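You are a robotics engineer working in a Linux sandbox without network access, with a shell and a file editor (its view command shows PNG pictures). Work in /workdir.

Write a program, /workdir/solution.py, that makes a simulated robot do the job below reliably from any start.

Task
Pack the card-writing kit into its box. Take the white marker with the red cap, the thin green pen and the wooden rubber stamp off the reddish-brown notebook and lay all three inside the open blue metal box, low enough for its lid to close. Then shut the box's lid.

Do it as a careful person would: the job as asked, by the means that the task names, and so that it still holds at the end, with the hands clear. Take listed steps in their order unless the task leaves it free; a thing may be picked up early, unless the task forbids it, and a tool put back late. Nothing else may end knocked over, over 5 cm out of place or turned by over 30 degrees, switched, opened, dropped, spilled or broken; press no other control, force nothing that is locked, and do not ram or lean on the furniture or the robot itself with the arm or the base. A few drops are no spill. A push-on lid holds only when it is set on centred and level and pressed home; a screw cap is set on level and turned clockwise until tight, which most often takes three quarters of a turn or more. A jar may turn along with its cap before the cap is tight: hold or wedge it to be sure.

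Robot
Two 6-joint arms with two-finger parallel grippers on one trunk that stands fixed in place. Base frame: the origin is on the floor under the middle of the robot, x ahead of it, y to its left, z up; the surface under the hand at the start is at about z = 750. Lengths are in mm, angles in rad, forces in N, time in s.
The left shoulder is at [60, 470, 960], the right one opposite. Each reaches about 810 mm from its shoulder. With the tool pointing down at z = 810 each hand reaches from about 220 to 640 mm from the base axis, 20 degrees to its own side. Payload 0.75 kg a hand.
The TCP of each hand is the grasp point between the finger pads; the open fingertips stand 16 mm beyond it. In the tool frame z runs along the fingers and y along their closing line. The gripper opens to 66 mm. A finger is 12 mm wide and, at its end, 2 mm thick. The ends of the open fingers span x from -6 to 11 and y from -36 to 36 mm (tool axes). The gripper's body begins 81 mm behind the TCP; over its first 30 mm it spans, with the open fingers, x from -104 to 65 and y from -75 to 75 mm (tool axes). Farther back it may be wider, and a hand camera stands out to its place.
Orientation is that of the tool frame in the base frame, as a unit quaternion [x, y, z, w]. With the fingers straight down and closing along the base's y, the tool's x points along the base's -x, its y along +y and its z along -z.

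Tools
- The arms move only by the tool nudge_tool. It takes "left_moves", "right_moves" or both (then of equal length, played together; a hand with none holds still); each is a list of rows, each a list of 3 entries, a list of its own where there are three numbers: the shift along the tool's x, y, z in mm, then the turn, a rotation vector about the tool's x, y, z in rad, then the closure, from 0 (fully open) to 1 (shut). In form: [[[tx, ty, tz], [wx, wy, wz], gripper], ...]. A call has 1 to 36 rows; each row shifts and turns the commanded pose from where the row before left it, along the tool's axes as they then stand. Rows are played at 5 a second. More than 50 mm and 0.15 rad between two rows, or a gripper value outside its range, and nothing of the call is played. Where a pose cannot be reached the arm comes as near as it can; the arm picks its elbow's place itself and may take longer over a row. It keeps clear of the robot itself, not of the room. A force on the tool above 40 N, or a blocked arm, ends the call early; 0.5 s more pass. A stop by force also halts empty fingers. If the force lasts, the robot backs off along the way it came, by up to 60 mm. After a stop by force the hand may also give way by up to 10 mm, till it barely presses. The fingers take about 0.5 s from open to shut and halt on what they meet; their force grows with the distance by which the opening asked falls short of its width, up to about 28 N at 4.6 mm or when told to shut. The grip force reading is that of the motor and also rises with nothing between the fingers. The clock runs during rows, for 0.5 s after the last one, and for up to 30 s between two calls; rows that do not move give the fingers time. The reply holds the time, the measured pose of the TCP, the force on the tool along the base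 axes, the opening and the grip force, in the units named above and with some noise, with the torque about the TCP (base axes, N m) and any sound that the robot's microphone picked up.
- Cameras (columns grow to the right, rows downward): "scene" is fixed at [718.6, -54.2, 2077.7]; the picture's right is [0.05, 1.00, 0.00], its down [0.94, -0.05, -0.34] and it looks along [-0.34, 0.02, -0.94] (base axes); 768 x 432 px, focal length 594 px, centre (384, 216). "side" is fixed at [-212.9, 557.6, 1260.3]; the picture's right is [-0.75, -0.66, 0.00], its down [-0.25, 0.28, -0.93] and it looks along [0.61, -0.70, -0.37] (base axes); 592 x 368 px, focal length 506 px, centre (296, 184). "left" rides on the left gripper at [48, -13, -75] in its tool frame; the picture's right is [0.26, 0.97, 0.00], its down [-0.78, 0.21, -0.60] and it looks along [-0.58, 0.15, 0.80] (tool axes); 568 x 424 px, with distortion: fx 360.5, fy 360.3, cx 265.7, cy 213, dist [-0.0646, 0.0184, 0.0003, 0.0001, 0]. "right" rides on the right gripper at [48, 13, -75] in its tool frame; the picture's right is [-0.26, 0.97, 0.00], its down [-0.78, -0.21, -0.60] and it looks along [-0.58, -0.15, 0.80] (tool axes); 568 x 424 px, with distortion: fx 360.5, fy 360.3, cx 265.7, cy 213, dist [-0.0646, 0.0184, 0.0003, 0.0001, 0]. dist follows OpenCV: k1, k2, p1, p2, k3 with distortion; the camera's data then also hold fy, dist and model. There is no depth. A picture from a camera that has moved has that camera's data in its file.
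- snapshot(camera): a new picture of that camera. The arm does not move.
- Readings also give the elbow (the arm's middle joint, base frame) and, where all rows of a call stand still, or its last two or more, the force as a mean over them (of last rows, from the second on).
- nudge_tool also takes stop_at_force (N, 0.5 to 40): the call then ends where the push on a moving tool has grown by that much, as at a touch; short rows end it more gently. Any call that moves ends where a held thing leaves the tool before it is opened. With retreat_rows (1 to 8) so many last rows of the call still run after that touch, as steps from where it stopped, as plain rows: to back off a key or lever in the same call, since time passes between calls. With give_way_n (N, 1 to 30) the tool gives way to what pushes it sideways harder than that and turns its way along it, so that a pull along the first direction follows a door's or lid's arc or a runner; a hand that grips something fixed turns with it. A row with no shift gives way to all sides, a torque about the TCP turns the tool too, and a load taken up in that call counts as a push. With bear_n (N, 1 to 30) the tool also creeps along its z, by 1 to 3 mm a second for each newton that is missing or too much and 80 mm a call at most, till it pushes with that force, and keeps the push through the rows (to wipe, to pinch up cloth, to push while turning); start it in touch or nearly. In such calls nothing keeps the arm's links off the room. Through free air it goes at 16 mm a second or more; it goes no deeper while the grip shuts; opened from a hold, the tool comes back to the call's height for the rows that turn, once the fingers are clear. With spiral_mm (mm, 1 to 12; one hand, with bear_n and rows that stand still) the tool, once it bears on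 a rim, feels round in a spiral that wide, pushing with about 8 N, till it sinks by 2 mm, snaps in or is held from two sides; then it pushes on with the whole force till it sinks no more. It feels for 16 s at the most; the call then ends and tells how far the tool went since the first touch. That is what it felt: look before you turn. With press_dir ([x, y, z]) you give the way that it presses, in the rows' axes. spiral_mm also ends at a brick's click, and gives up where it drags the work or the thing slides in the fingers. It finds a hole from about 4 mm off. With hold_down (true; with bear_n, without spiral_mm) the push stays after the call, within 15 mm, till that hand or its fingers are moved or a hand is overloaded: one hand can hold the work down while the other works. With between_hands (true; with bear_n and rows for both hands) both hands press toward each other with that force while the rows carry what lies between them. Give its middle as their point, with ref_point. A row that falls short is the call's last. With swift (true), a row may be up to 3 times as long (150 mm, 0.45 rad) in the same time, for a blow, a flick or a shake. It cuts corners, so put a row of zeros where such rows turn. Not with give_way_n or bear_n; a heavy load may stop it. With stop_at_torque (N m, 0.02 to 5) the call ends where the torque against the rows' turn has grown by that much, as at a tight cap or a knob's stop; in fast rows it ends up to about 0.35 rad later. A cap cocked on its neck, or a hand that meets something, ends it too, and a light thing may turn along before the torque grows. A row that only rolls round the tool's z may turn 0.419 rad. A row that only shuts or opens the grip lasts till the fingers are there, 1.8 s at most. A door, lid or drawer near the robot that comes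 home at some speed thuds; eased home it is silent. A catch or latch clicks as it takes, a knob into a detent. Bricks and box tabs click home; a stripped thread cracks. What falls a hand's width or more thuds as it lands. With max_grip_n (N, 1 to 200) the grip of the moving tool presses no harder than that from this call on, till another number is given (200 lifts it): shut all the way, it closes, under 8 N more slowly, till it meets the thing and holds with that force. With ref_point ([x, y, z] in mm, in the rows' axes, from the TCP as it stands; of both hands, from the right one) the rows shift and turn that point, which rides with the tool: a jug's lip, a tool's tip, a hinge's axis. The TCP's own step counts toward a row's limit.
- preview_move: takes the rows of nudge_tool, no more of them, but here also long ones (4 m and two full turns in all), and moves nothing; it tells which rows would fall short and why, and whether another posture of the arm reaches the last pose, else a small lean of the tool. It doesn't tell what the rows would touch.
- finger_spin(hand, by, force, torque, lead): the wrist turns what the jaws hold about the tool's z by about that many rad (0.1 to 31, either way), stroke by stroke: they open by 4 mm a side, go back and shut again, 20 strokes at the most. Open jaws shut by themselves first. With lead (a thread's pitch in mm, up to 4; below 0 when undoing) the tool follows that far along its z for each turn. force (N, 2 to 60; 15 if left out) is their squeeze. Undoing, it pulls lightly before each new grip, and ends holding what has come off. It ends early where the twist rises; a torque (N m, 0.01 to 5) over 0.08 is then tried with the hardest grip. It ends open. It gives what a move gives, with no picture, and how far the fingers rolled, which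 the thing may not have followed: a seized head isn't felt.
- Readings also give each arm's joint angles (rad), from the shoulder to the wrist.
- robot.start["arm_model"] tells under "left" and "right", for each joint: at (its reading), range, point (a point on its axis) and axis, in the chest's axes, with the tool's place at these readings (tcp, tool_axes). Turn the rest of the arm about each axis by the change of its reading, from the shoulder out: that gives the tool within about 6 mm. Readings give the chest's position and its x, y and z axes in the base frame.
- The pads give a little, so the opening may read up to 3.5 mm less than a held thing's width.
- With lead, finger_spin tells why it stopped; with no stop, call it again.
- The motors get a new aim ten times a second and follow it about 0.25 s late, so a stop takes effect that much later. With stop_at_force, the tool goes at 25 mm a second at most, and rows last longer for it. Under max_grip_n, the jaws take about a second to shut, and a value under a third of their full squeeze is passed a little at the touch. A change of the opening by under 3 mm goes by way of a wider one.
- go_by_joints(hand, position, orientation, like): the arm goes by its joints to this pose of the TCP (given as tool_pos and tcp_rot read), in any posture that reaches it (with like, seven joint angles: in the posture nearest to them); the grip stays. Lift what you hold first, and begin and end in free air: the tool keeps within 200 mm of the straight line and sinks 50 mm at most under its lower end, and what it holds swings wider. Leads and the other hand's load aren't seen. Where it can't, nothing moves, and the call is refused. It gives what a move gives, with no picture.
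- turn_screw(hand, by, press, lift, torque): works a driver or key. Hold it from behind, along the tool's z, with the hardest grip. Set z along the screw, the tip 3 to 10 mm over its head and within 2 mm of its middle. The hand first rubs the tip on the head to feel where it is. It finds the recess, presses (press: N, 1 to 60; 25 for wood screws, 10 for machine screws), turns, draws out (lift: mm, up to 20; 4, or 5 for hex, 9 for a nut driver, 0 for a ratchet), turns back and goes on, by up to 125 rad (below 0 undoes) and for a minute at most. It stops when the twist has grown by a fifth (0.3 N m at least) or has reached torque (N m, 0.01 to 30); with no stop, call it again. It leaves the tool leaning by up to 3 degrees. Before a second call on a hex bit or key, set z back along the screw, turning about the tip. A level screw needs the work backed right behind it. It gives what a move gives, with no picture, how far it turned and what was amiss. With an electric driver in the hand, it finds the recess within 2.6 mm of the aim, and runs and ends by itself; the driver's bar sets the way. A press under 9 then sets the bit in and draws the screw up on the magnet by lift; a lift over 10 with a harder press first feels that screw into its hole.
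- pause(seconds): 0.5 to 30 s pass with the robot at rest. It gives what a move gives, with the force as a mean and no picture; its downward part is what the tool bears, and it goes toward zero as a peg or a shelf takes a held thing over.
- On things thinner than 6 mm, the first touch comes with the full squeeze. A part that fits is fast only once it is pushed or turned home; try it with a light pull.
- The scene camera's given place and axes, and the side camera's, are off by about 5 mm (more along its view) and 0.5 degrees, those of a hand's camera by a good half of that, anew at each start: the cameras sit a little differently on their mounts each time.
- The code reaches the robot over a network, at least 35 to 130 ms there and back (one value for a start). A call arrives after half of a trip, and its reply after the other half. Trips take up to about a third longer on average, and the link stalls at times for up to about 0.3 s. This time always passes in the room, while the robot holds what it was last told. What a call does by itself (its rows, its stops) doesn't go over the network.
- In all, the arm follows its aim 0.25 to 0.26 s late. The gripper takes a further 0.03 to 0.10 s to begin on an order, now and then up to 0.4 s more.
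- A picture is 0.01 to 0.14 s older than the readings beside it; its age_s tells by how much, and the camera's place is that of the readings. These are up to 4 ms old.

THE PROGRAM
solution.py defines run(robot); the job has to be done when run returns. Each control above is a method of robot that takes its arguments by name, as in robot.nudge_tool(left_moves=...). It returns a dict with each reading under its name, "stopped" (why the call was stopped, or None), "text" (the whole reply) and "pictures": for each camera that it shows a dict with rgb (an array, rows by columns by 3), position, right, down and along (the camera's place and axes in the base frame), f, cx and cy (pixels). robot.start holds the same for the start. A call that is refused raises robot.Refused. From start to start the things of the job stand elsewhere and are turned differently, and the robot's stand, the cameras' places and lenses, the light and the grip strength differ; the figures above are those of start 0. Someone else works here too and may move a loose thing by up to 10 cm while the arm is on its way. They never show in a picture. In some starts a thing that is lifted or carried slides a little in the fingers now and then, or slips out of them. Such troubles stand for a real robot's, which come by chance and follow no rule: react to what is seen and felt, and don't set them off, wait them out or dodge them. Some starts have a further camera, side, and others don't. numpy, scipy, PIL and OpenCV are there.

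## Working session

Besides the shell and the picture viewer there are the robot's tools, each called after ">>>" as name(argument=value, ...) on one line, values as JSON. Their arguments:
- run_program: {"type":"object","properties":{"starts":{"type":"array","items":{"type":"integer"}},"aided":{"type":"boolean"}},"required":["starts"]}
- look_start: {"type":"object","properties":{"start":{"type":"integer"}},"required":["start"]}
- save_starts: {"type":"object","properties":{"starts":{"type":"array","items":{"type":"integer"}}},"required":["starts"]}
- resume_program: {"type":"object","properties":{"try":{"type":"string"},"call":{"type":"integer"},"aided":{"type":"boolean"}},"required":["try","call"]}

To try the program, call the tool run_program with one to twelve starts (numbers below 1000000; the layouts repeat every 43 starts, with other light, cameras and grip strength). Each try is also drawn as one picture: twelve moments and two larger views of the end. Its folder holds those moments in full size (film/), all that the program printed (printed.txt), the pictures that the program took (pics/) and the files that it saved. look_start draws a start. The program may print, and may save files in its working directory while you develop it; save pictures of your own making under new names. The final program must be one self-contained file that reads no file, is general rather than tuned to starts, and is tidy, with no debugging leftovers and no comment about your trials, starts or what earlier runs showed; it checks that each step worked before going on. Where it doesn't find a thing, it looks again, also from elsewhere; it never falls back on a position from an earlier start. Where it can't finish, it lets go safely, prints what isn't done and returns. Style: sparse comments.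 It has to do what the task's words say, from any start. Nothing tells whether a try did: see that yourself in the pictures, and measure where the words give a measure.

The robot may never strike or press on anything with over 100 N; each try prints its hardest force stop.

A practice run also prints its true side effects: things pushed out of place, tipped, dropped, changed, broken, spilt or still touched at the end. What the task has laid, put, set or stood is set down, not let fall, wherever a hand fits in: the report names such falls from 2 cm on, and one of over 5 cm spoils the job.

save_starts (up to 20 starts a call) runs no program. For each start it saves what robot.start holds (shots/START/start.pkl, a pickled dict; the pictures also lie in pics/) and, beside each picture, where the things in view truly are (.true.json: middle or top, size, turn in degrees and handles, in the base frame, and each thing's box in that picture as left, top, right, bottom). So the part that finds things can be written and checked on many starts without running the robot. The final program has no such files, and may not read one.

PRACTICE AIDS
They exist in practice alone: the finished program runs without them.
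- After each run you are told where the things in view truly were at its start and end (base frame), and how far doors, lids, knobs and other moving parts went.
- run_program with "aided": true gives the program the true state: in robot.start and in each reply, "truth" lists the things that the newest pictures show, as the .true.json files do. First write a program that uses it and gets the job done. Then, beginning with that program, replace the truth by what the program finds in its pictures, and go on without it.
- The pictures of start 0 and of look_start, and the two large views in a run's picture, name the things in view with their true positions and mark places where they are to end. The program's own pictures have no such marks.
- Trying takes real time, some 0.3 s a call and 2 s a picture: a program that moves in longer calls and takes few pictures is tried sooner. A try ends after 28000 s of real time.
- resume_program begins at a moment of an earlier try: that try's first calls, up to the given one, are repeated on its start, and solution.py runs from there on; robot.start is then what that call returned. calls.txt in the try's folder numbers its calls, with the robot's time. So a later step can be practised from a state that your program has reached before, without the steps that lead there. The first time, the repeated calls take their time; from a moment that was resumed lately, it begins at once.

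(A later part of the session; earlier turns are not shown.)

>>> run_program(starts=[2012,2013,2014,2015,2016,2017,2018,2019,2020,2021,2022,2023])

```text
start 2012: the program ran to its end; ended at 287 s after 167 calls; force stops 0; side effects: none; picture: runs/033_start2012/film.png
truly, at the start (base frame, mm): marker pen middle [420.0, 140.0, 773.0], turned -90.0 degrees; cash box middle [357.0, -83.0, 776.0], turned -176.0 degrees; rubber stamp middle [290.0, 140.0, 803.0], turned -90.0 degrees; pen middle [360.0, 140.0, 769.0], turned -90.0 degrees; cash box lid middle [365.0, -213.0, 884.0], turned to 105.0 degrees (shut 0.0, open 105.0); notebook middle [350.0, 140.0, 757.0], turned -90.0 degrees; large brocade gift tub middle [280.0, -320.0, 767.0], turned -90.0 degrees; small brocade gift tub middle [400.0, -320.0, 768.0], turned -90.0 degrees; prayer mat case middle [605.0, 289.0, 954.0], turned 21.0 degrees; lemon tart box middle [603.0, 196.0, 887.0], turned 5.0 degrees; white flower sprig middle [663.0, 183.0, 899.0], turned -82.0 degrees; heat gun switch middle [572.0, -367.0, 804.0], slid to 0.0 (shut 0.0, open 21.0); white flower sprig middle [650.0, 239.0, 892.0], turned -81.0 degrees; heat gun middle [643.0, -342.0, 782.0], turned 10.0 degrees; leaf sprig middle [661.0, 234.0, 918.0], turned -81.0 degrees
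truly, at the end (base frame, mm): marker pen middle [349.0, -52.0, 762.0], turned 6.0 degrees; cash box middle [357.0, -83.0, 776.0], turned -176.0 degrees; rubber stamp middle [399.0, -118.0, 770.0], turned 122.0 degrees; pen middle [323.0, -94.0, 759.0], turned -177.0 degrees; cash box lid middle [357.0, -81.0, 826.0], turned to -0.0 degrees (shut 0.0, open 105.0); large brocade gift tub middle [280.0, -320.0, 767.0], turned -90.0 degrees; small brocade gift tub middle [400.0, -320.0, 768.0], turned -90.0 degrees; brown hamper middle [350.0, 520.0, 812.0], turned -90.0 degrees; notebook middle [350.0, 140.0, 757.0], turned -90.0 degrees; brown hamper lid middle [350.0, 654.0, 971.0], turned to 110.0 degrees (shut 0.0, open 110.0); prayer mat case middle [605.0, 289.0, 954.0], turned 21.0 degrees; lining cloth middle [340.0, -520.0, 756.0]; lemon tart box middle [603.0, 196.0, 887.0], turned 5.0 degrees; heat gun switch middle [572.0, -367.0, 804.0], slid to 0.0 (shut 0.0, open 21.0)
truly, parts that move: cash box lid turns from 0 (shut) to 105 (open) degrees: 105 at the start, -0 to 105 on the way, -0 at the end; heat gun switch slides from 0 (shut) to 21 (open) mm: 0 at the start, 0 to 0 on the way, 0 at the end; brown hamper lid turns from 0 (shut) to 110 (open) degrees: 110 at the start, 110 to 110 on the way, 110 at the end
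The kit is packed and the lid is shut.

start 2013: the program ran to its end; ended at 279 s after 167 calls; force stops 0; side effects: none; picture: runs/033_start2013/film.png
truly, at the start (base frame, mm): marker pen middle [420.0, 190.0, 773.0], turned -90.0 degrees; cash box middle [369.0, -64.0, 776.0], turned 67.0 degrees; rubber stamp middle [290.0, 190.0, 803.0], turned -90.0 degrees; pen middle [360.0, 190.0, 769.0], turned -90.0 degrees; cash box lid middle [249.0, -14.0, 884.0], turned to 105.0 degrees (shut 0.0, open 105.0); prayer mat case middle [605.0, 339.0, 954.0], turned 21.0 degrees; lemon tart box middle [603.0, 246.0, 887.0], turned 5.0 degrees; notebook middle [350.0, 190.0, 757.0], turned -90.0 degrees; white flower sprig middle [663.0, 233.0, 899.0], turned -82.0 degrees; white flower sprig middle [650.0, 289.0, 892.0], turned -81.0 degrees; leaf sprig middle [661.0, 284.0, 918.0], turned -81.0 degrees; leaf sprig middle [682.0, 224.0, 894.0], turned -81.0 degrees; white flower sprig middle [697.0, 230.0, 901.0], turned -81.0 degrees; packed hamper lid middle [668.0, 390.0, 976.0], turned to 109.5 degrees (shut 0.0, open 110.0); shrink film middle [676.0, 289.0, 903.0]; large brocade gift tub middle [280.0, -270.0, 767.0], turned -90.0 degrees
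truly, at the end (base frame, mm): marker pen middle [396.0, -87.0, 764.0], turned 66.0 degrees; cash box middle [369.0, -64.0, 776.0], turned 67.0 degrees; rubber stamp middle [330.0, -99.0, 770.0], turned 157.0 degrees; pen middle [385.0, -34.0, 760.0], turned -113.0 degrees; cash box lid middle [371.0, -65.0, 826.0], turned to -0.0 degrees (shut 0.0, open 105.0); large brocade gift tub middle [280.0, -270.0, 767.0], turned -90.0 degrees; small brocade gift tub middle [400.0, -270.0, 768.0], turned -90.0 degrees; notebook middle [350.0, 190.0, 757.0], turned -90.0 degrees; lining cloth middle [340.0, -470.0, 756.0]; prayer mat case middle [605.0, 339.0, 954.0], turned 21.0 degrees; brown hamper middle [350.0, 570.0, 812.0], turned -90.0 degrees; lemon tart box middle [603.0, 246.0, 887.0], turned 5.0 degrees; brown hamper lid middle [350.0, 704.0, 971.0], turned to 110.0 degrees (shut 0.0, open 110.0); heat gun switch middle [572.0, -317.0, 804.0], slid to 0.0 (shut 0.0, open 21.0)
truly, parts that move: cash box lid turns from 0 (shut) to 105 (open) degrees: 105 at the start, -0 to 105 on the way, -0 at the end; packed hamper lid turns from 0 (shut) to 110 (open) degrees: 109.5 at the start, 109.5 to 109.5 on the way, 109.5 at the end; brown hamper lid turns from 0 (shut) to 110 (open) degrees: 110 at the start, 110 to 110 on the way, 110 at the end; heat gun switch slides from 0 (shut) to 21 (open) mm: 0 at the start, 0 to 0 on the way, 0 at the end
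The kit is packed and the lid is shut.

start 2014: the program ran to its end; ended at 322 s after 177 calls; force stops 0; side effects: none; picture: runs/033_start2014/film.png
truly, at the start (base frame, mm): marker pen middle [420.0, 140.0, 773.0], turned -90.0 degrees; cash box middle [392.0, -103.0, 776.0], turned 92.0 degrees; rubber stamp middle [290.0, 140.0, 803.0], turned -90.0 degrees; pen middle [360.0, 140.0, 769.0], turned -90.0 degrees; cash box lid middle [262.0, -107.0, 884.0], turned to 105.0 degrees (shut 0.0, open 105.0); notebook middle [350.0, 140.0, 757.0], turned -90.0 degrees; large brocade gift tub middle [280.0, -320.0, 767.0], turned -90.0 degrees; small brocade gift tub middle [400.0, -320.0, 768.0], turned -90.0 degrees; prayer mat case middle [605.0, 289.0, 954.0], turned 21.0 degrees; lemon tart box middle [603.0, 196.0, 887.0], turned 5.0 degrees; white flower sprig middle [663.0, 183.0, 899.0], turned -82.0 degrees; white flower sprig middle [650.0, 238.0, 892.0], turned -81.0 degrees; heat gun switch middle [572.0, -367.0, 804.0], slid to 0.0 (shut 0.0, open 21.0); leaf sprig middle [661.0, 234.0, 918.0], turned -81.0 degrees; leaf sprig middle [682.0, 174.0, 894.0], turned -81.0 degrees; heat gun middle [643.0, -342.0, 782.0], turned 10.0 degrees
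truly, at the end (base frame, mm): marker pen middle [430.0, -72.0, 764.0], turned -91.0 degrees; cash box middle [392.0, -103.0, 776.0], turned 92.0 degrees; rubber stamp middle [368.0, -66.0, 770.0], turned -58.0 degrees; pen middle [392.0, -134.0, 758.0], turned 92.0 degrees; cash box lid middle [394.0, -103.0, 826.0], turned to -0.0 degrees (shut 0.0, open 105.0); large brocade gift tub middle [280.0, -320.0, 767.0], turned -90.0 degrees; small brocade gift tub middle [400.0, -320.0, 768.0], turned -90.0 degrees; brown hamper middle [350.0, 520.0, 812.0], turned -90.0 degrees; notebook middle [350.0, 140.0, 757.0], turned -90.0 degrees; brown hamper lid middle [350.0, 654.0, 971.0], turned to 110.0 degrees (shut 0.0, open 110.0); lining cloth middle [340.0, -520.0, 756.0]; prayer mat case middle [605.0, 289.0, 954.0], turned 21.0 degrees; lemon tart box middle [603.0, 196.0, 887.0], turned 5.0 degrees
truly, parts that move: cash box lid turns from 0 (shut) to 105 (open) degrees: 105 at the start, -0 to 105 on the way, -0 at the end; heat gun switch slides from 0 (shut) to 21 (open) mm: 0 at the start, 0 to 0 on the way, 0 at the end; brown hamper lid turns from 0 (shut) to 110 (open) degrees: 110 at the start, 110 to 110 on the way, 110 at the end; packed hamper lid turns from 0 (shut) to 110 (open) degrees: 109.5 at the start, 109.5 to 109.5 on the way, 109.5 at the end
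The kit is packed and the lid is shut.

start 2015: the program ran to its end; ended at 288 s after 162 calls; force stops 0; side effects: none; picture: runs/033_start2015/film.png
truly, at the start (base frame, mm): marker pen middle [420.0, 190.0, 773.0], turned -90.0 degrees; cash box middle [439.0, -43.0, 776.0], turned -167.0 degrees; rubber stamp middle [290.0, 190.0, 803.0], turned -90.0 degrees; pen middle [360.0, 190.0, 769.0], turned -90.0 degrees; cash box lid middle [468.0, -170.0, 884.0], turned to 105.0 degrees (shut 0.0, open 105.0); notebook middle [350.0, 190.0, 757.0], turned -90.0 degrees; prayer mat case middle [605.0, 339.0, 954.0], turned 21.0 degrees; lemon tart box middle [603.0, 246.0, 887.0], turned 5.0 degrees; large brocade gift tub middle [280.0, -270.0, 767.0], turned -90.0 degrees; white flower sprig middle [663.0, 233.0, 899.0], turned -82.0 degrees; white flower sprig middle [650.0, 288.0, 892.0], turned -81.0 degrees; small brocade gift tub middle [400.0, -270.0, 768.0], turned -90.0 degrees; leaf sprig middle [661.0, 284.0, 918.0], turned -81.0 degrees; leaf sprig middle [682.0, 224.0, 894.0], turned -81.0 degrees; white flower sprig middle [697.0, 229.0, 901.0], turned -81.0 degrees; shrink film middle [676.0, 288.0, 903.0]
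truly, at the end (base frame, mm): marker pen middle [432.0, -7.0, 764.0], turned -159.0 degrees; cash box middle [439.0, -43.0, 776.0], turned -167.0 degrees; rubber stamp middle [483.0, -47.0, 770.0], turned 72.0 degrees; pen middle [418.0, -79.0, 760.0], turned -5.0 degrees; cash box lid middle [439.0, -41.0, 826.0], turned to -0.0 degrees (shut 0.0, open 105.0); large brocade gift tub middle [280.0, -270.0, 767.0], turned -90.0 degrees; small brocade gift tub middle [400.0, -270.0, 768.0], turned -90.0 degrees; notebook middle [350.0, 190.0, 757.0], turned -90.0 degrees; lining cloth middle [340.0, -470.0, 756.0]; brown hamper middle [350.0, 570.0, 812.0], turned -90.0 degrees; prayer mat case middle [605.0, 339.0, 954.0], turned 21.0 degrees; lemon tart box middle [603.0, 246.0, 887.0], turned 5.0 degrees; heat gun switch middle [572.0, -317.0, 804.0], slid to 0.0 (shut 0.0, open 21.0)
truly, parts that move: cash box lid turns from 0 (shut) to 105 (open) degrees: 105 at the start, -0 to 105 on the way, -0 at the end; heat gun switch slides from 0 (shut) to 21 (open) mm: 0 at the start, 0 to 0 on the way, 0 at the end
The kit is packed and the lid is shut.

start 2016: the program ran to its end; ended at 307 s after 169 calls; force stops 0; side effects: none; picture: runs/033_start2016/film.png
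truly, at the start (base frame, mm): marker pen middle [420.0, 90.0, 773.0], turned -90.0 degrees; cash box middle [324.0, -131.0, 776.0], turned 85.0 degrees; rubber stamp middle [290.0, 90.0, 803.0], turned -90.0 degrees; pen middle [360.0, 90.0, 769.0], turned -90.0 degrees; cash box lid middle [194.0, -121.0, 884.0], turned to 105.0 degrees (shut 0.0, open 105.0); notebook middle [350.0, 90.0, 757.0], turned -90.0 degrees; large brocade gift tub middle [280.0, -370.0, 767.0], turned -90.0 degrees; small brocade gift tub middle [400.0, -370.0, 768.0], turned -90.0 degrees; prayer mat case middle [605.0, 239.0, 954.0], turned 21.0 degrees; lemon tart box middle [603.0, 146.0, 887.0], turned 5.0 degrees; white flower sprig middle [663.0, 133.0, 899.0], turned -82.0 degrees; white flower sprig middle [650.0, 189.0, 892.0], turned -81.0 degrees; leaf sprig middle [661.0, 184.0, 918.0], turned -81.0 degrees; leaf sprig middle [682.0, 124.0, 894.0], turned -81.0 degrees; white flower sprig middle [697.0, 130.0, 901.0], turned -81.0 degrees; shrink film middle [676.0, 189.0, 903.0]
truly, at the end (base frame, mm): marker pen middle [356.0, -106.0, 762.0], turned -94.0 degrees; cash box middle [325.0, -131.0, 776.0], turned 85.0 degrees; rubber stamp middle [303.0, -65.0, 770.0], turned -35.0 degrees; pen middle [333.0, -133.0, 759.0], turned -96.0 degrees; cash box lid middle [327.0, -131.0, 826.0], turned to -0.0 degrees (shut 0.0, open 105.0); large brocade gift tub middle [280.0, -370.0, 767.0], turned -90.0 degrees; brown hamper lid middle [350.0, 604.0, 971.0], turned to 110.0 degrees (shut 0.0, open 110.0); brown hamper middle [350.0, 470.0, 812.0], turned -90.0 degrees; small brocade gift tub middle [400.0, -370.0, 768.0], turned -90.0 degrees; notebook middle [350.0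, 90.0, 757.0], turned -90.0 degrees; prayer mat case middle [605.0, 239.0, 954.0], turned 21.0 degrees; lining cloth middle [340.0, -570.0, 756.0]
truly, parts that move: cash box lid turns from 0 (shut) to 105 (open) degrees: 105 at the start, -0 to 105 on the way, -0 at the end; brown hamper lid turns from 0 (shut) to 110 (open) degrees: 110 at the start, 110 to 110 on the way, 110 at the end; heat gun switch slides from 0 (shut) to 21 (open) mm: 0 at the start, 0 to 0 on the way, 0 at the end
The kit is packed and the lid is shut.

start 2017: the program ran to its end; ended at 328 s after 179 calls; force stops 0; side effects: none; picture: runs/033_start2017/film.png
truly, at the start (base frame, mm): marker pen middle [470.0, 140.0, 773.0], turned -90.0 degrees; cash box middle [377.0, -143.0, 776.0], turned -171.0 degrees; rubber stamp middle [340.0, 140.0, 803.0], turned -90.0 degrees; pen middle [410.0, 140.0, 769.0], turned -90.0 degrees; cash box lid middle [398.0, -271.0, 884.0], turned to 105.0 degrees (shut 0.0, open 105.0); large brocade gift tub middle [330.0, -320.0, 767.0], turned -90.0 degrees; small brocade gift tub middle [450.0, -320.0, 768.0], turned -90.0 degrees; notebook middle [400.0, 140.0, 757.0], turned -90.0 degrees; heat gun switch middle [622.0, -367.0, 804.0], slid to 0.0 (shut 0.0, open 21.0); heat gun middle [693.0, -342.0, 782.0], turned 10.0 degrees; lining cloth middle [390.0, -520.0, 756.0]; lemon tart box middle [653.0, 196.0, 887.0], turned 5.0 degrees; prayer mat case middle [655.0, 289.0, 954.0], turned 21.0 degrees
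truly, at the end (base frame, mm): marker pen middle [345.0, -165.0, 762.0], turned 8.0 degrees; cash box middle [377.0, -143.0, 776.0], turned -171.0 degrees; rubber stamp middle [442.0, -161.0, 770.0], turned 9.0 degrees; pen middle [372.0, -124.0, 758.0], turned 10.0 degrees; cash box lid middle [377.0, -141.0, 826.0], turned to -0.0 degrees (shut 0.0, open 105.0); large brocade gift tub middle [330.0, -320.0, 767.0], turned -90.0 degrees; small brocade gift tub middle [450.0, -320.0, 768.0], turned -90.0 degrees; notebook middle [400.0, 140.0, 757.0], turned -90.0 degrees; brown hamper middle [400.0, 520.0, 812.0], turned -90.0 degrees; lining cloth middle [390.0, -520.0, 756.0]
truly, parts that move: cash box lid turns from 0 (shut) to 105 (open) degrees: 105 at the start, -0 to 105 on the way, -0 at the end; heat gun switch slides from 0 (shut) to 21 (open) mm: 0 at the start, 0 to 0 on the way, 0 at the end; packed hamper lid turns from 0 (shut) to 110 (open) degrees: 109.5 at the start, 109.5 to 109.5 on the way, 109.5 at the end; brown hamper lid turns from 0 (shut) to 110 (open) degrees: 110 at the start, 110 to 110 on the way, 110 at the end
The kit is packed and the lid is shut.

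start 2018: the program ran to its end; ended at 293 s after 172 calls; force stops 0; side effects: none; picture: runs/033_start2018/film.png
truly, at the start (base frame, mm): marker pen middle [420.0, 140.0, 773.0], turned -90.0 degrees; cash box middle [368.0, -77.0, 776.0], turned -13.0 degrees; rubber stamp middle [290.0, 140.0, 803.0], turned -90.0 degrees; pen middle [360.0, 140.0, 769.0], turned -90.0 degrees; cash box lid middle [396.0, 50.0, 884.0], turned to 105.0 degrees (shut 0.0, open 105.0); notebook middle [350.0, 140.0, 757.0], turned -90.0 degrees; large brocade gift tub middle [280.0, -320.0, 767.0], turned -90.0 degrees; lemon tart box middle [603.0, 196.0, 887.0], turned 5.0 degrees; prayer mat case middle [605.0, 289.0, 954.0], turned 21.0 degrees; small brocade gift tub middle [400.0, -320.0, 768.0], turned -90.0 degrees; white flower sprig middle [663.0, 183.0, 899.0], turned -82.0 degrees; white flower sprig middle [650.0, 239.0, 892.0], turned -81.0 degrees; leaf sprig middle [661.0, 234.0, 918.0], turned -81.0 degrees; leaf sprig middle [682.0, 174.0, 894.0], turned -81.0 degrees; white flower sprig middle [697.0, 180.0, 901.0], turned -81.0 degrees
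truly, at the end (base frame, mm): marker pen middle [332.0, -93.0, 763.0], turned -30.0 degrees; cash box middle [368.0, -77.0, 776.0], turned -12.0 degrees; rubber stamp middle [437.0, -65.0, 770.0], turned -102.0 degrees; pen middle [397.0, -100.0, 758.0], turned -31.0 degrees; cash box lid middle [368.0, -79.0, 826.0], turned to -0.0 degrees (shut 0.0, open 105.0); large brocade gift tub middle [280.0, -320.0, 767.0], turned -90.0 degrees; small brocade gift tub middle [400.0, -320.0, 768.0], turned -90.0 degrees; brown hamper middle [350.0, 520.0, 812.0], turned -90.0 degrees; notebook middle [350.0, 140.0, 757.0], turned -90.0 degrees; brown hamper lid middle [350.0, 654.0, 971.0], turned to 110.0 degrees (shut 0.0, open 110.0); lining cloth middle [340.0, -520.0, 756.0]; prayer mat case middle [605.0, 289.0, 954.0], turned 21.0 degrees
truly, parts that move: cash box lid turns from 0 (shut) to 105 (open) degrees: 105 at the start, -0 to 105 on the way, -0 at the end; brown hamper lid turns from 0 (shut) to 110 (open) degrees: 110 at the start, 110 to 110 on the way, 110 at the end; heat gun switch slides from 0 (shut) to 21 (open) mm: 0 at the start, 0 to 0 on the way, 0 at the end; packed hamper lid turns from 0 (shut) to 110 (open) degrees: 109.5 at the start, 109.5 to 109.5 on the way, 109.5 at the end
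The kit is packed and the lid is shut.

start 2019: the program ran to its end; ended at 318 s after 171 calls; force stops 0; side effects: none; picture: runs/033_start2019/film.png
truly, at the start (base frame, mm): marker pen middle [420.0, 140.0, 773.0], turned -90.0 degrees; cash box middle [346.0, -95.0, 776.0], turned 17.0 degrees; rubber stamp middle [290.0, 140.0, 803.0], turned -90.0 degrees; pen middle [360.0, 140.0, 769.0], turned -90.0 degrees; cash box lid middle [308.0, 29.0, 884.0], turned to 105.0 degrees (shut 0.0, open 105.0); notebook middle [350.0, 140.0, 757.0], turned -90.0 degrees; large brocade gift tub middle [280.0, -320.0, 767.0], turned -90.0 degrees; prayer mat case middle [605.0, 289.0, 954.0], turned 21.0 degrees; small brocade gift tub middle [400.0, -320.0, 768.0], turned -90.0 degrees; lemon tart box middle [603.0, 196.0, 887.0], turned 5.0 degrees; white flower sprig middle [663.0, 183.0, 899.0], turned -82.0 degrees; white flower sprig middle [650.0, 238.0, 892.0], turned -81.0 degrees; leaf sprig middle [661.0, 234.0, 918.0], turned -81.0 degrees; leaf sprig middle [682.0, 174.0, 894.0], turned -81.0 degrees
truly, at the end (base frame, mm): marker pen middle [334.0, -142.0, 764.0], turned -164.0 degrees; cash box middle [346.0, -95.0, 776.0], turned 17.0 degrees; rubber stamp middle [296.0, -88.0, 770.0], turned -75.0 degrees; pen middle [381.0, -95.0, 760.0], turned 13.0 degrees; cash box lid middle [347.0, -97.0, 826.0], turned to -0.0 degrees (shut 0.0, open 105.0); large brocade gift tub middle [280.0, -320.0, 767.0], turned -90.0 degrees; small brocade gift tub middle [400.0, -320.0, 768.0], turned -90.0 degrees; brown hamper middle [350.0, 520.0, 812.0], turned -90.0 degrees; notebook middle [350.0, 140.0, 757.0], turned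 -90.0 degrees; brown hamper lid middle [350.0, 654.0, 971.0], turned to 110.0 degrees (shut 0.0, open 110.0); lining cloth middle [340.0, -520.0, 756.0]; prayer mat case middle [605.0, 289.0, 954.0], turned 21.0 degrees
truly, parts that move: cash box lid turns from 0 (shut) to 105 (open) degrees: 105 at the start, -0 to 105 on the way, -0 at the end; brown hamper lid turns from 0 (shut) to 110 (open) degrees: 110 at the start, 110 to 110 on the way, 110 at the end; heat gun switch slides from 0 (shut) to 21 (open) mm: 0 at the start, 0 to 0 on the way, 0 at the end
The kit is packed and the lid is shut.

start 2020: the program ran to its end; ended at 256 s after 155 calls; force stops 0; side effects: none; picture: runs/033_start2020/film.png
truly, at the start (base frame, mm): marker pen middle [420.0, 190.0, 773.0], turned -90.0 degrees; cash box middle [392.0, -63.0, 776.0], turned 176.0 degrees; rubber stamp middle [290.0, 190.0, 803.0], turned -90.0 degrees; pen middle [360.0, 190.0, 769.0], turned -90.0 degrees; cash box lid middle [384.0, -193.0, 884.0], turned to 105.0 degrees (shut 0.0, open 105.0); large brocade gift tub middle [280.0, -270.0, 767.0], turned -90.0 degrees; notebook middle [350.0, 190.0, 757.0], turned -90.0 degrees; prayer mat case middle [605.0, 339.0, 954.0], turned 21.0 degrees; small brocade gift tub middle [400.0, -270.0, 768.0], turned -90.0 degrees; lemon tart box middle [603.0, 246.0, 887.0], turned 5.0 degrees; white flower sprig middle [663.0, 233.0, 899.0], turned -82.0 degrees; white flower sprig middle [650.0, 288.0, 892.0], turned -81.0 degrees; leaf sprig middle [661.0, 284.0, 918.0], turned -81.0 degrees; leaf sprig middle [682.0, 224.0, 894.0], turned -81.0 degrees; white flower sprig middle [697.0, 229.0, 901.0], turned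 -81.0 degrees; shrink film middle [676.0, 288.0, 903.0]
truly, at the end (base frame, mm): marker pen middle [362.0, -30.0, 763.0], turned -4.0 degrees; cash box middle [392.0, -63.0, 776.0], turned 176.0 degrees; rubber stamp middle [454.0, -82.0, 770.0], turned -153.0 degrees; pen middle [383.0, -82.0, 758.0], turned -8.0 degrees; cash box lid middle [392.0, -61.0, 826.0], turned to -0.0 degrees (shut 0.0, open 105.0); large brocade gift tub middle [280.0, -270.0, 767.0], turned -90.0 degrees; small brocade gift tub middle [400.0, -270.0, 768.0], turned -90.0 degrees; notebook middle [351.0, 189.0, 757.0], turned -90.0 degrees; lining cloth middle [340.0, -470.0, 756.0]; brown hamper middle [350.0, 570.0, 812.0], turned -90.0 degrees; prayer mat case middle [605.0, 339.0, 954.0], turned 21.0 degrees; lemon tart box middle [603.0, 246.0, 887.0], turned 5.0 degrees; heat gun switch middle [572.0, -317.0, 804.0], slid to 0.0 (shut 0.0, open 21.0)
truly, parts that move: cash box lid turns from 0 (shut) to 105 (open) degrees: 105 at the start, -0 to 105 on the way, -0 at the end; heat gun switch slides from 0 (shut) to 21 (open) mm: 0 at the start, 0 to 0 on the way, 0 at the end; packed hamper lid turns from 0 (shut) to 110 (open) degrees: 109.5 at the start, 109.5 to 109.5 on the way, 109.5 at the end
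The kit is packed and the lid is shut.

start 2021: the program ran to its end; ended at 336 s after 174 calls; force stops 0; side effects: none; picture: runs/033_start2021/film.png
truly, at the start (base frame, mm): marker pen middle [420.0, 90.0, 773.0], turned -90.0 degrees; cash box middle [427.0, -108.0, 776.0], turned -1.0 degrees; rubber stamp middle [290.0, 90.0, 803.0], turned -90.0 degrees; pen middle [360.0, 90.0, 769.0], turned -90.0 degrees; cash box lid middle [429.0, 22.0, 884.0], turned to 105.0 degrees (shut 0.0, open 105.0); notebook middle [350.0, 90.0, 757.0], turned -90.0 degrees; prayer mat case middle [605.0, 239.0, 954.0], turned 21.0 degrees; lemon tart box middle [603.0, 146.0, 887.0], turned 5.0 degrees; large brocade gift tub middle [280.0, -370.0, 767.0], turned -90.0 degrees; white flower sprig middle [663.0, 133.0, 899.0], turned -82.0 degrees; white flower sprig middle [650.0, 189.0, 892.0], turned -81.0 degrees; small brocade gift tub middle [400.0, -370.0, 768.0], turned -90.0 degrees; leaf sprig middle [661.0, 184.0, 918.0], turned -81.0 degrees; leaf sprig middle [682.0, 124.0, 894.0], turned -81.0 degrees; white flower sprig middle [697.0, 130.0, 901.0], turned -81.0 degrees; shrink film middle [676.0, 189.0, 903.0]
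truly, at the end (base frame, mm): cash box middle [427.0, -108.0, 776.0], turned -1.0 degrees; rubber stamp middle [379.0, -75.0, 770.0], turned -91.0 degrees; pen middle [457.0, -116.0, 760.0], turned -5.0 degrees; cash box lid middle [427.0, -110.0, 826.0], turned to -0.0 degrees (shut 0.0, open 105.0); large brocade gift tub middle [280.0, -370.0, 767.0], turned -90.0 degrees; brown hamper lid middle [350.0, 604.0, 971.0], turned to 110.0 degrees (shut 0.0, open 110.0); brown hamper middle [350.0, 470.0, 812.0], turned -90.0 degrees; small brocade gift tub middle [400.0, -370.0, 768.0], turned -90.0 degrees; notebook middle [350.0, 90.0, 757.0], turned -90.0 degrees; prayer mat case middle [605.0, 239.0, 954.0], turned 21.0 degrees; lining cloth middle [340.0, -570.0, 756.0]; heat gun switch middle [572.0, -417.0, 804.0], slid to 0.0 (shut 0.0, open 21.0)
truly, parts that move: cash box lid turns from 0 (shut) to 105 (open) degrees: 105 at the start, -0 to 105 on the way, -0 at the end; brown hamper lid turns from 0 (shut) to 110 (open) degrees: 110 at the start, 110 to 110 on the way, 110 at the end; packed hamper lid turns from 0 (shut) to 110 (open) degrees: 109.5 at the start, 109.5 to 109.5 on the way, 109.5 at the end; heat gun switch slides from 0 (shut) to 21 (open) mm: 0 at the start, 0 to 0 on the way, 0 at the end
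The kit is packed and the lid is shut.

start 2022: the program ran to its end; ended at 299 s after 168 calls; force stops 0; side effects: none; picture: runs/033_start2022/film.png
truly, at the start (base frame, mm): marker pen middle [420.0, 190.0, 773.0], turned -90.0 degrees; cash box middle [450.0, -61.0, 776.0], turned -179.0 degrees; rubber stamp middle [290.0, 190.0, 803.0], turned -90.0 degrees; pen middle [360.0, 190.0, 769.0], turned -90.0 degrees; cash box lid middle [452.0, -191.0, 884.0], turned to 105.0 degrees (shut 0.0, open 105.0); notebook middle [350.0, 190.0, 757.0], turned -90.0 degrees; prayer mat case middle [605.0, 339.0, 954.0], turned 21.0 degrees; lemon tart box middle [603.0, 246.0, 887.0], turned 5.0 degrees; large brocade gift tub middle [280.0, -270.0, 767.0], turned -90.0 degrees; white flower sprig middle [663.0, 233.0, 899.0], turned -82.0 degrees; small brocade gift tub middle [400.0, -270.0, 768.0], turned -90.0 degrees; white flower sprig middle [650.0, 289.0, 892.0], turned -81.0 degrees; leaf sprig middle [661.0, 284.0, 918.0], turned -81.0 degrees; leaf sprig middle [682.0, 224.0, 894.0], turned -81.0 degrees; white flower sprig middle [697.0, 230.0, 901.0], turned -81.0 degrees; shrink film middle [676.0, 289.0, 903.0]
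truly, at the end (base frame, mm): marker pen middle [449.0, -30.0, 764.0], turned -180.0 degrees; cash box middle [450.0, -61.0, 776.0], turned -179.0 degrees; rubber stamp middle [493.0, -91.0, 770.0], turned 122.0 degrees; pen middle [418.0, -70.0, 759.0], turned -178.0 degrees; cash box lid middle [450.0, -59.0, 826.0], turned to -0.0 degrees (shut 0.0, open 105.0); large brocade gift tub middle [280.0, -270.0, 767.0], turned -90.0 degrees; small brocade gift tub middle [400.0, -270.0, 768.0], turned -90.0 degrees; notebook middle [350.0, 190.0, 757.0], turned -90.0 degrees; lining cloth middle [340.0, -470.0, 756.0]; prayer mat case middle [605.0, 339.0, 954.0], turned 21.0 degrees; brown hamper middle [350.0, 570.0, 812.0], turned -90.0 degrees; lemon tart box middle [603.0, 246.0, 887.0], turned 5.0 degrees; heat gun switch middle [572.0, -317.0, 804.0], slid to 0.0 (shut 0.0, open 21.0)
truly, parts that move: cash box lid turns from 0 (shut) to 105 (open) degrees: 105 at the start, -0 to 105 on the way, -0 at the end; heat gun switch slides from 0 (shut) to 21 (open) mm: 0 at the start, 0 to 0 on the way, 0 at the end; packed hamper lid turns from 0 (shut) to 110 (open) degrees: 109.5 at the start, 109.5 to 109.5 on the way, 109.5 at the end; brown hamper lid turns from 0 (shut) to 110 (open) degrees: 110 at the start, 110 to 110 on the way, 110 at the end
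The kit is packed and the lid is shut.

start 2023: the program ran to its end; ended at 266 s after 170 calls; force stops 0; side effects: none; picture: runs/033_start2023/film.png
truly, at the start (base frame, mm): marker pen middle [420.0, 190.0, 773.0], turned -90.0 degrees; cash box middle [326.0, -68.0, 776.0], turned -70.0 degrees; rubber stamp middle [290.0, 190.0, 803.0], turned -90.0 degrees; pen middle [360.0, 190.0, 769.0], turned -90.0 degrees; cash box lid middle [448.0, -24.0, 884.0], turned to 105.0 degrees (shut 0.0, open 105.0); notebook middle [350.0, 190.0, 757.0], turned -90.0 degrees; large brocade gift tub middle [280.0, -270.0, 767.0], turned -90.0 degrees; prayer mat case middle [605.0, 339.0, 954.0], turned 21.0 degrees; lemon tart box middle [603.0, 246.0, 887.0], turned 5.0 degrees; white flower sprig middle [663.0, 233.0, 899.0], turned -82.0 degrees; small brocade gift tub middle [400.0, -270.0, 768.0], turned -90.0 degrees; white flower sprig middle [650.0, 288.0, 892.0], turned -81.0 degrees; leaf sprig middle [661.0, 284.0, 918.0], turned -81.0 degrees; leaf sprig middle [682.0, 224.0, 894.0], turned -81.0 degrees; white flower sprig middle [697.0, 229.0, 901.0], turned -81.0 degrees; shrink film middle [676.0, 288.0, 903.0]
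truly, at the end (base frame, mm): marker pen middle [275.0, -47.0, 763.0], turned -69.0 degrees; cash box middle [326.0, -68.0, 776.0], turned -70.0 degrees; rubber stamp middle [344.0, -19.0, 770.0], turned -160.0 degrees; pen middle [329.0, -60.0, 760.0], turned -53.0 degrees; cash box lid middle [324.0, -69.0, 826.0], turned to -0.0 degrees (shut 0.0, open 105.0); large brocade gift tub middle [280.0, -270.0, 767.0], turned -90.0 degrees; small brocade gift tub middle [400.0, -270.0, 768.0], turned -90.0 degrees; notebook middle [350.0, 190.0, 757.0], turned -90.0 degrees; lining cloth middle [340.0, -470.0, 756.0]; prayer mat case middle [605.0, 339.0, 954.0], turned 21.0 degrees; brown hamper middle [350.0, 570.0, 812.0], turned -90.0 degrees; lemon tart box middle [603.0, 246.0, 887.0], turned 5.0 degrees; brown hamper lid middle [350.0, 704.0, 971.0], turned to 110.0 degrees (shut 0.0, open 110.0); heat gun switch middle [572.0, -317.0, 804.0], slid to 0.0 (shut 0.0, open 21.0)
truly, parts that move: cash box lid turns from 0 (shut) to 105 (open) degrees: 105 at the start, -0 to 105 on the way, -0 at the end; brown hamper lid turns from 0 (shut) to 110 (open) degrees: 110 at the start, 110 to 110 on the way, 110 at the end; heat gun switch slides from 0 (shut) to 21 (open) mm: 0 at the start, 0 to 0 on the way, 0 at the end; packed hamper lid turns from 0 (shut) to 110 (open) degrees: 109.5 at the start, 109.5 to 109.5 on the way, 109.5 at the end
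Setback: the marker is not where it was.
The kit is packed and the lid is shut.
```

View /workdir/runs/033_start2021/film.png

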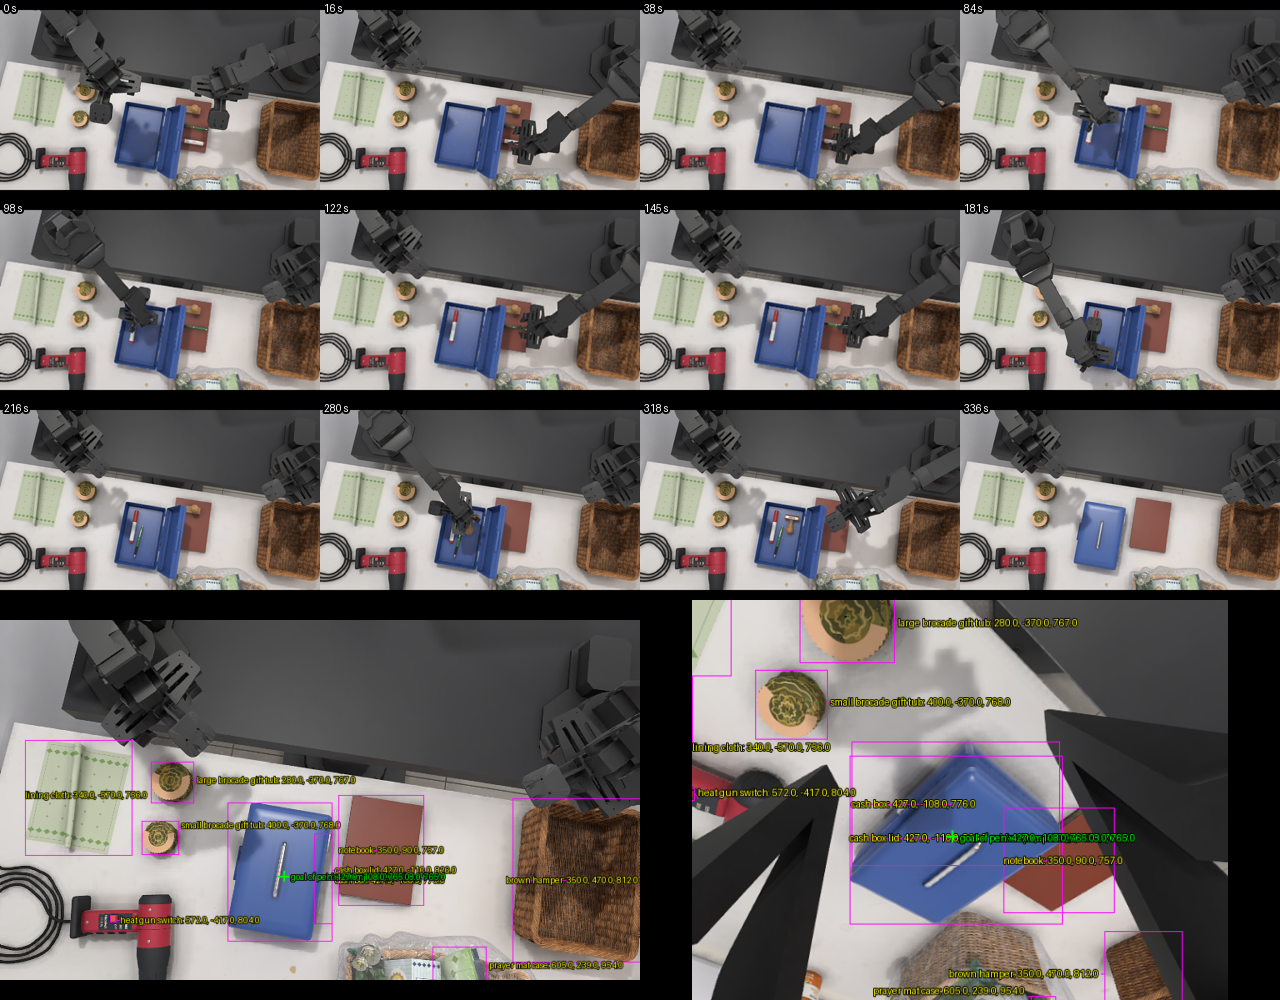

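```bash
cd /workdir; ls runs/033_start2021 runs/033_start2021/film; ls runs/033_start2021/pics | grep png | tr '\n' ' '; head -c 600 runs/033_start2021/calls.txt
```

```text
runs/033_start2021:
calls.txt
film
film.png
pics
printed.txt
solution.py

runs/033_start2021/film:
00_0s.png
01_16s.png
02_38s.png
03_84s.png
04_98s.png
05_122s.png
06_145s.png
07_181s.png
08_216s.png
09_280s.png
10_318s.png
11_336s.png
000_left.png 000_right.png 000_scene.png 000_side.png 004_scene.png 005_left.png 006_right.png 009_scene.png 010_left.png 012_left.png 039_right.png 053_scene.png 055_scene.png 073_right.png 076_scene.png 077_left.png 078_right.png 081_scene.png 082_left.png 084_left.png 107_right.png 119_scene.png 121_scene.png 141_right.png 143_scene.png 144_left.png 145_right.png 147_scene.png 148_left.png 150_left.png 159_right.png 171_scene.png 173_scene.png 192_right.png 195_scene.png 197_scene.png 204_scene.png 205_scene.png 1 3.4 s nudge_tool
2 6.4 s nudge_tool
3 6.6 s snapshot
4 7.8 s snapshot
5 8.2 s snapshot
6 15.8 s nudge_tool
7 15.9 s snapshot
8 16.6 s snapshot
9 19.5 s nudge_tool
10 19.6 s snapshot
11 21.8 s nudge_tool
12 23.2 s nudge_tool
13 24.2 s nudge_tool
14 25.3 s nudge_tool
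15 26.4 s nudge_tool
16 27.4 s nudge_tool
17 28.4 s nudge_tool
18 29.7 s nudge_tool
19 30.7 s nudge_tool
20 31.8 s nudge_tool
21 32.8 s nudge_tool
22 33.8 s nudge_tool
23 34.9 s nudge_tool
24 35.9 s nudge_tool
25 37.0 s nudge_tool
26 38.4 s nudge_tool
27 40.8 s nudge_tool
28 49.6 s nudge_tool
29 53.9 s nudge_tool
30 56.7 s nudge_t
```

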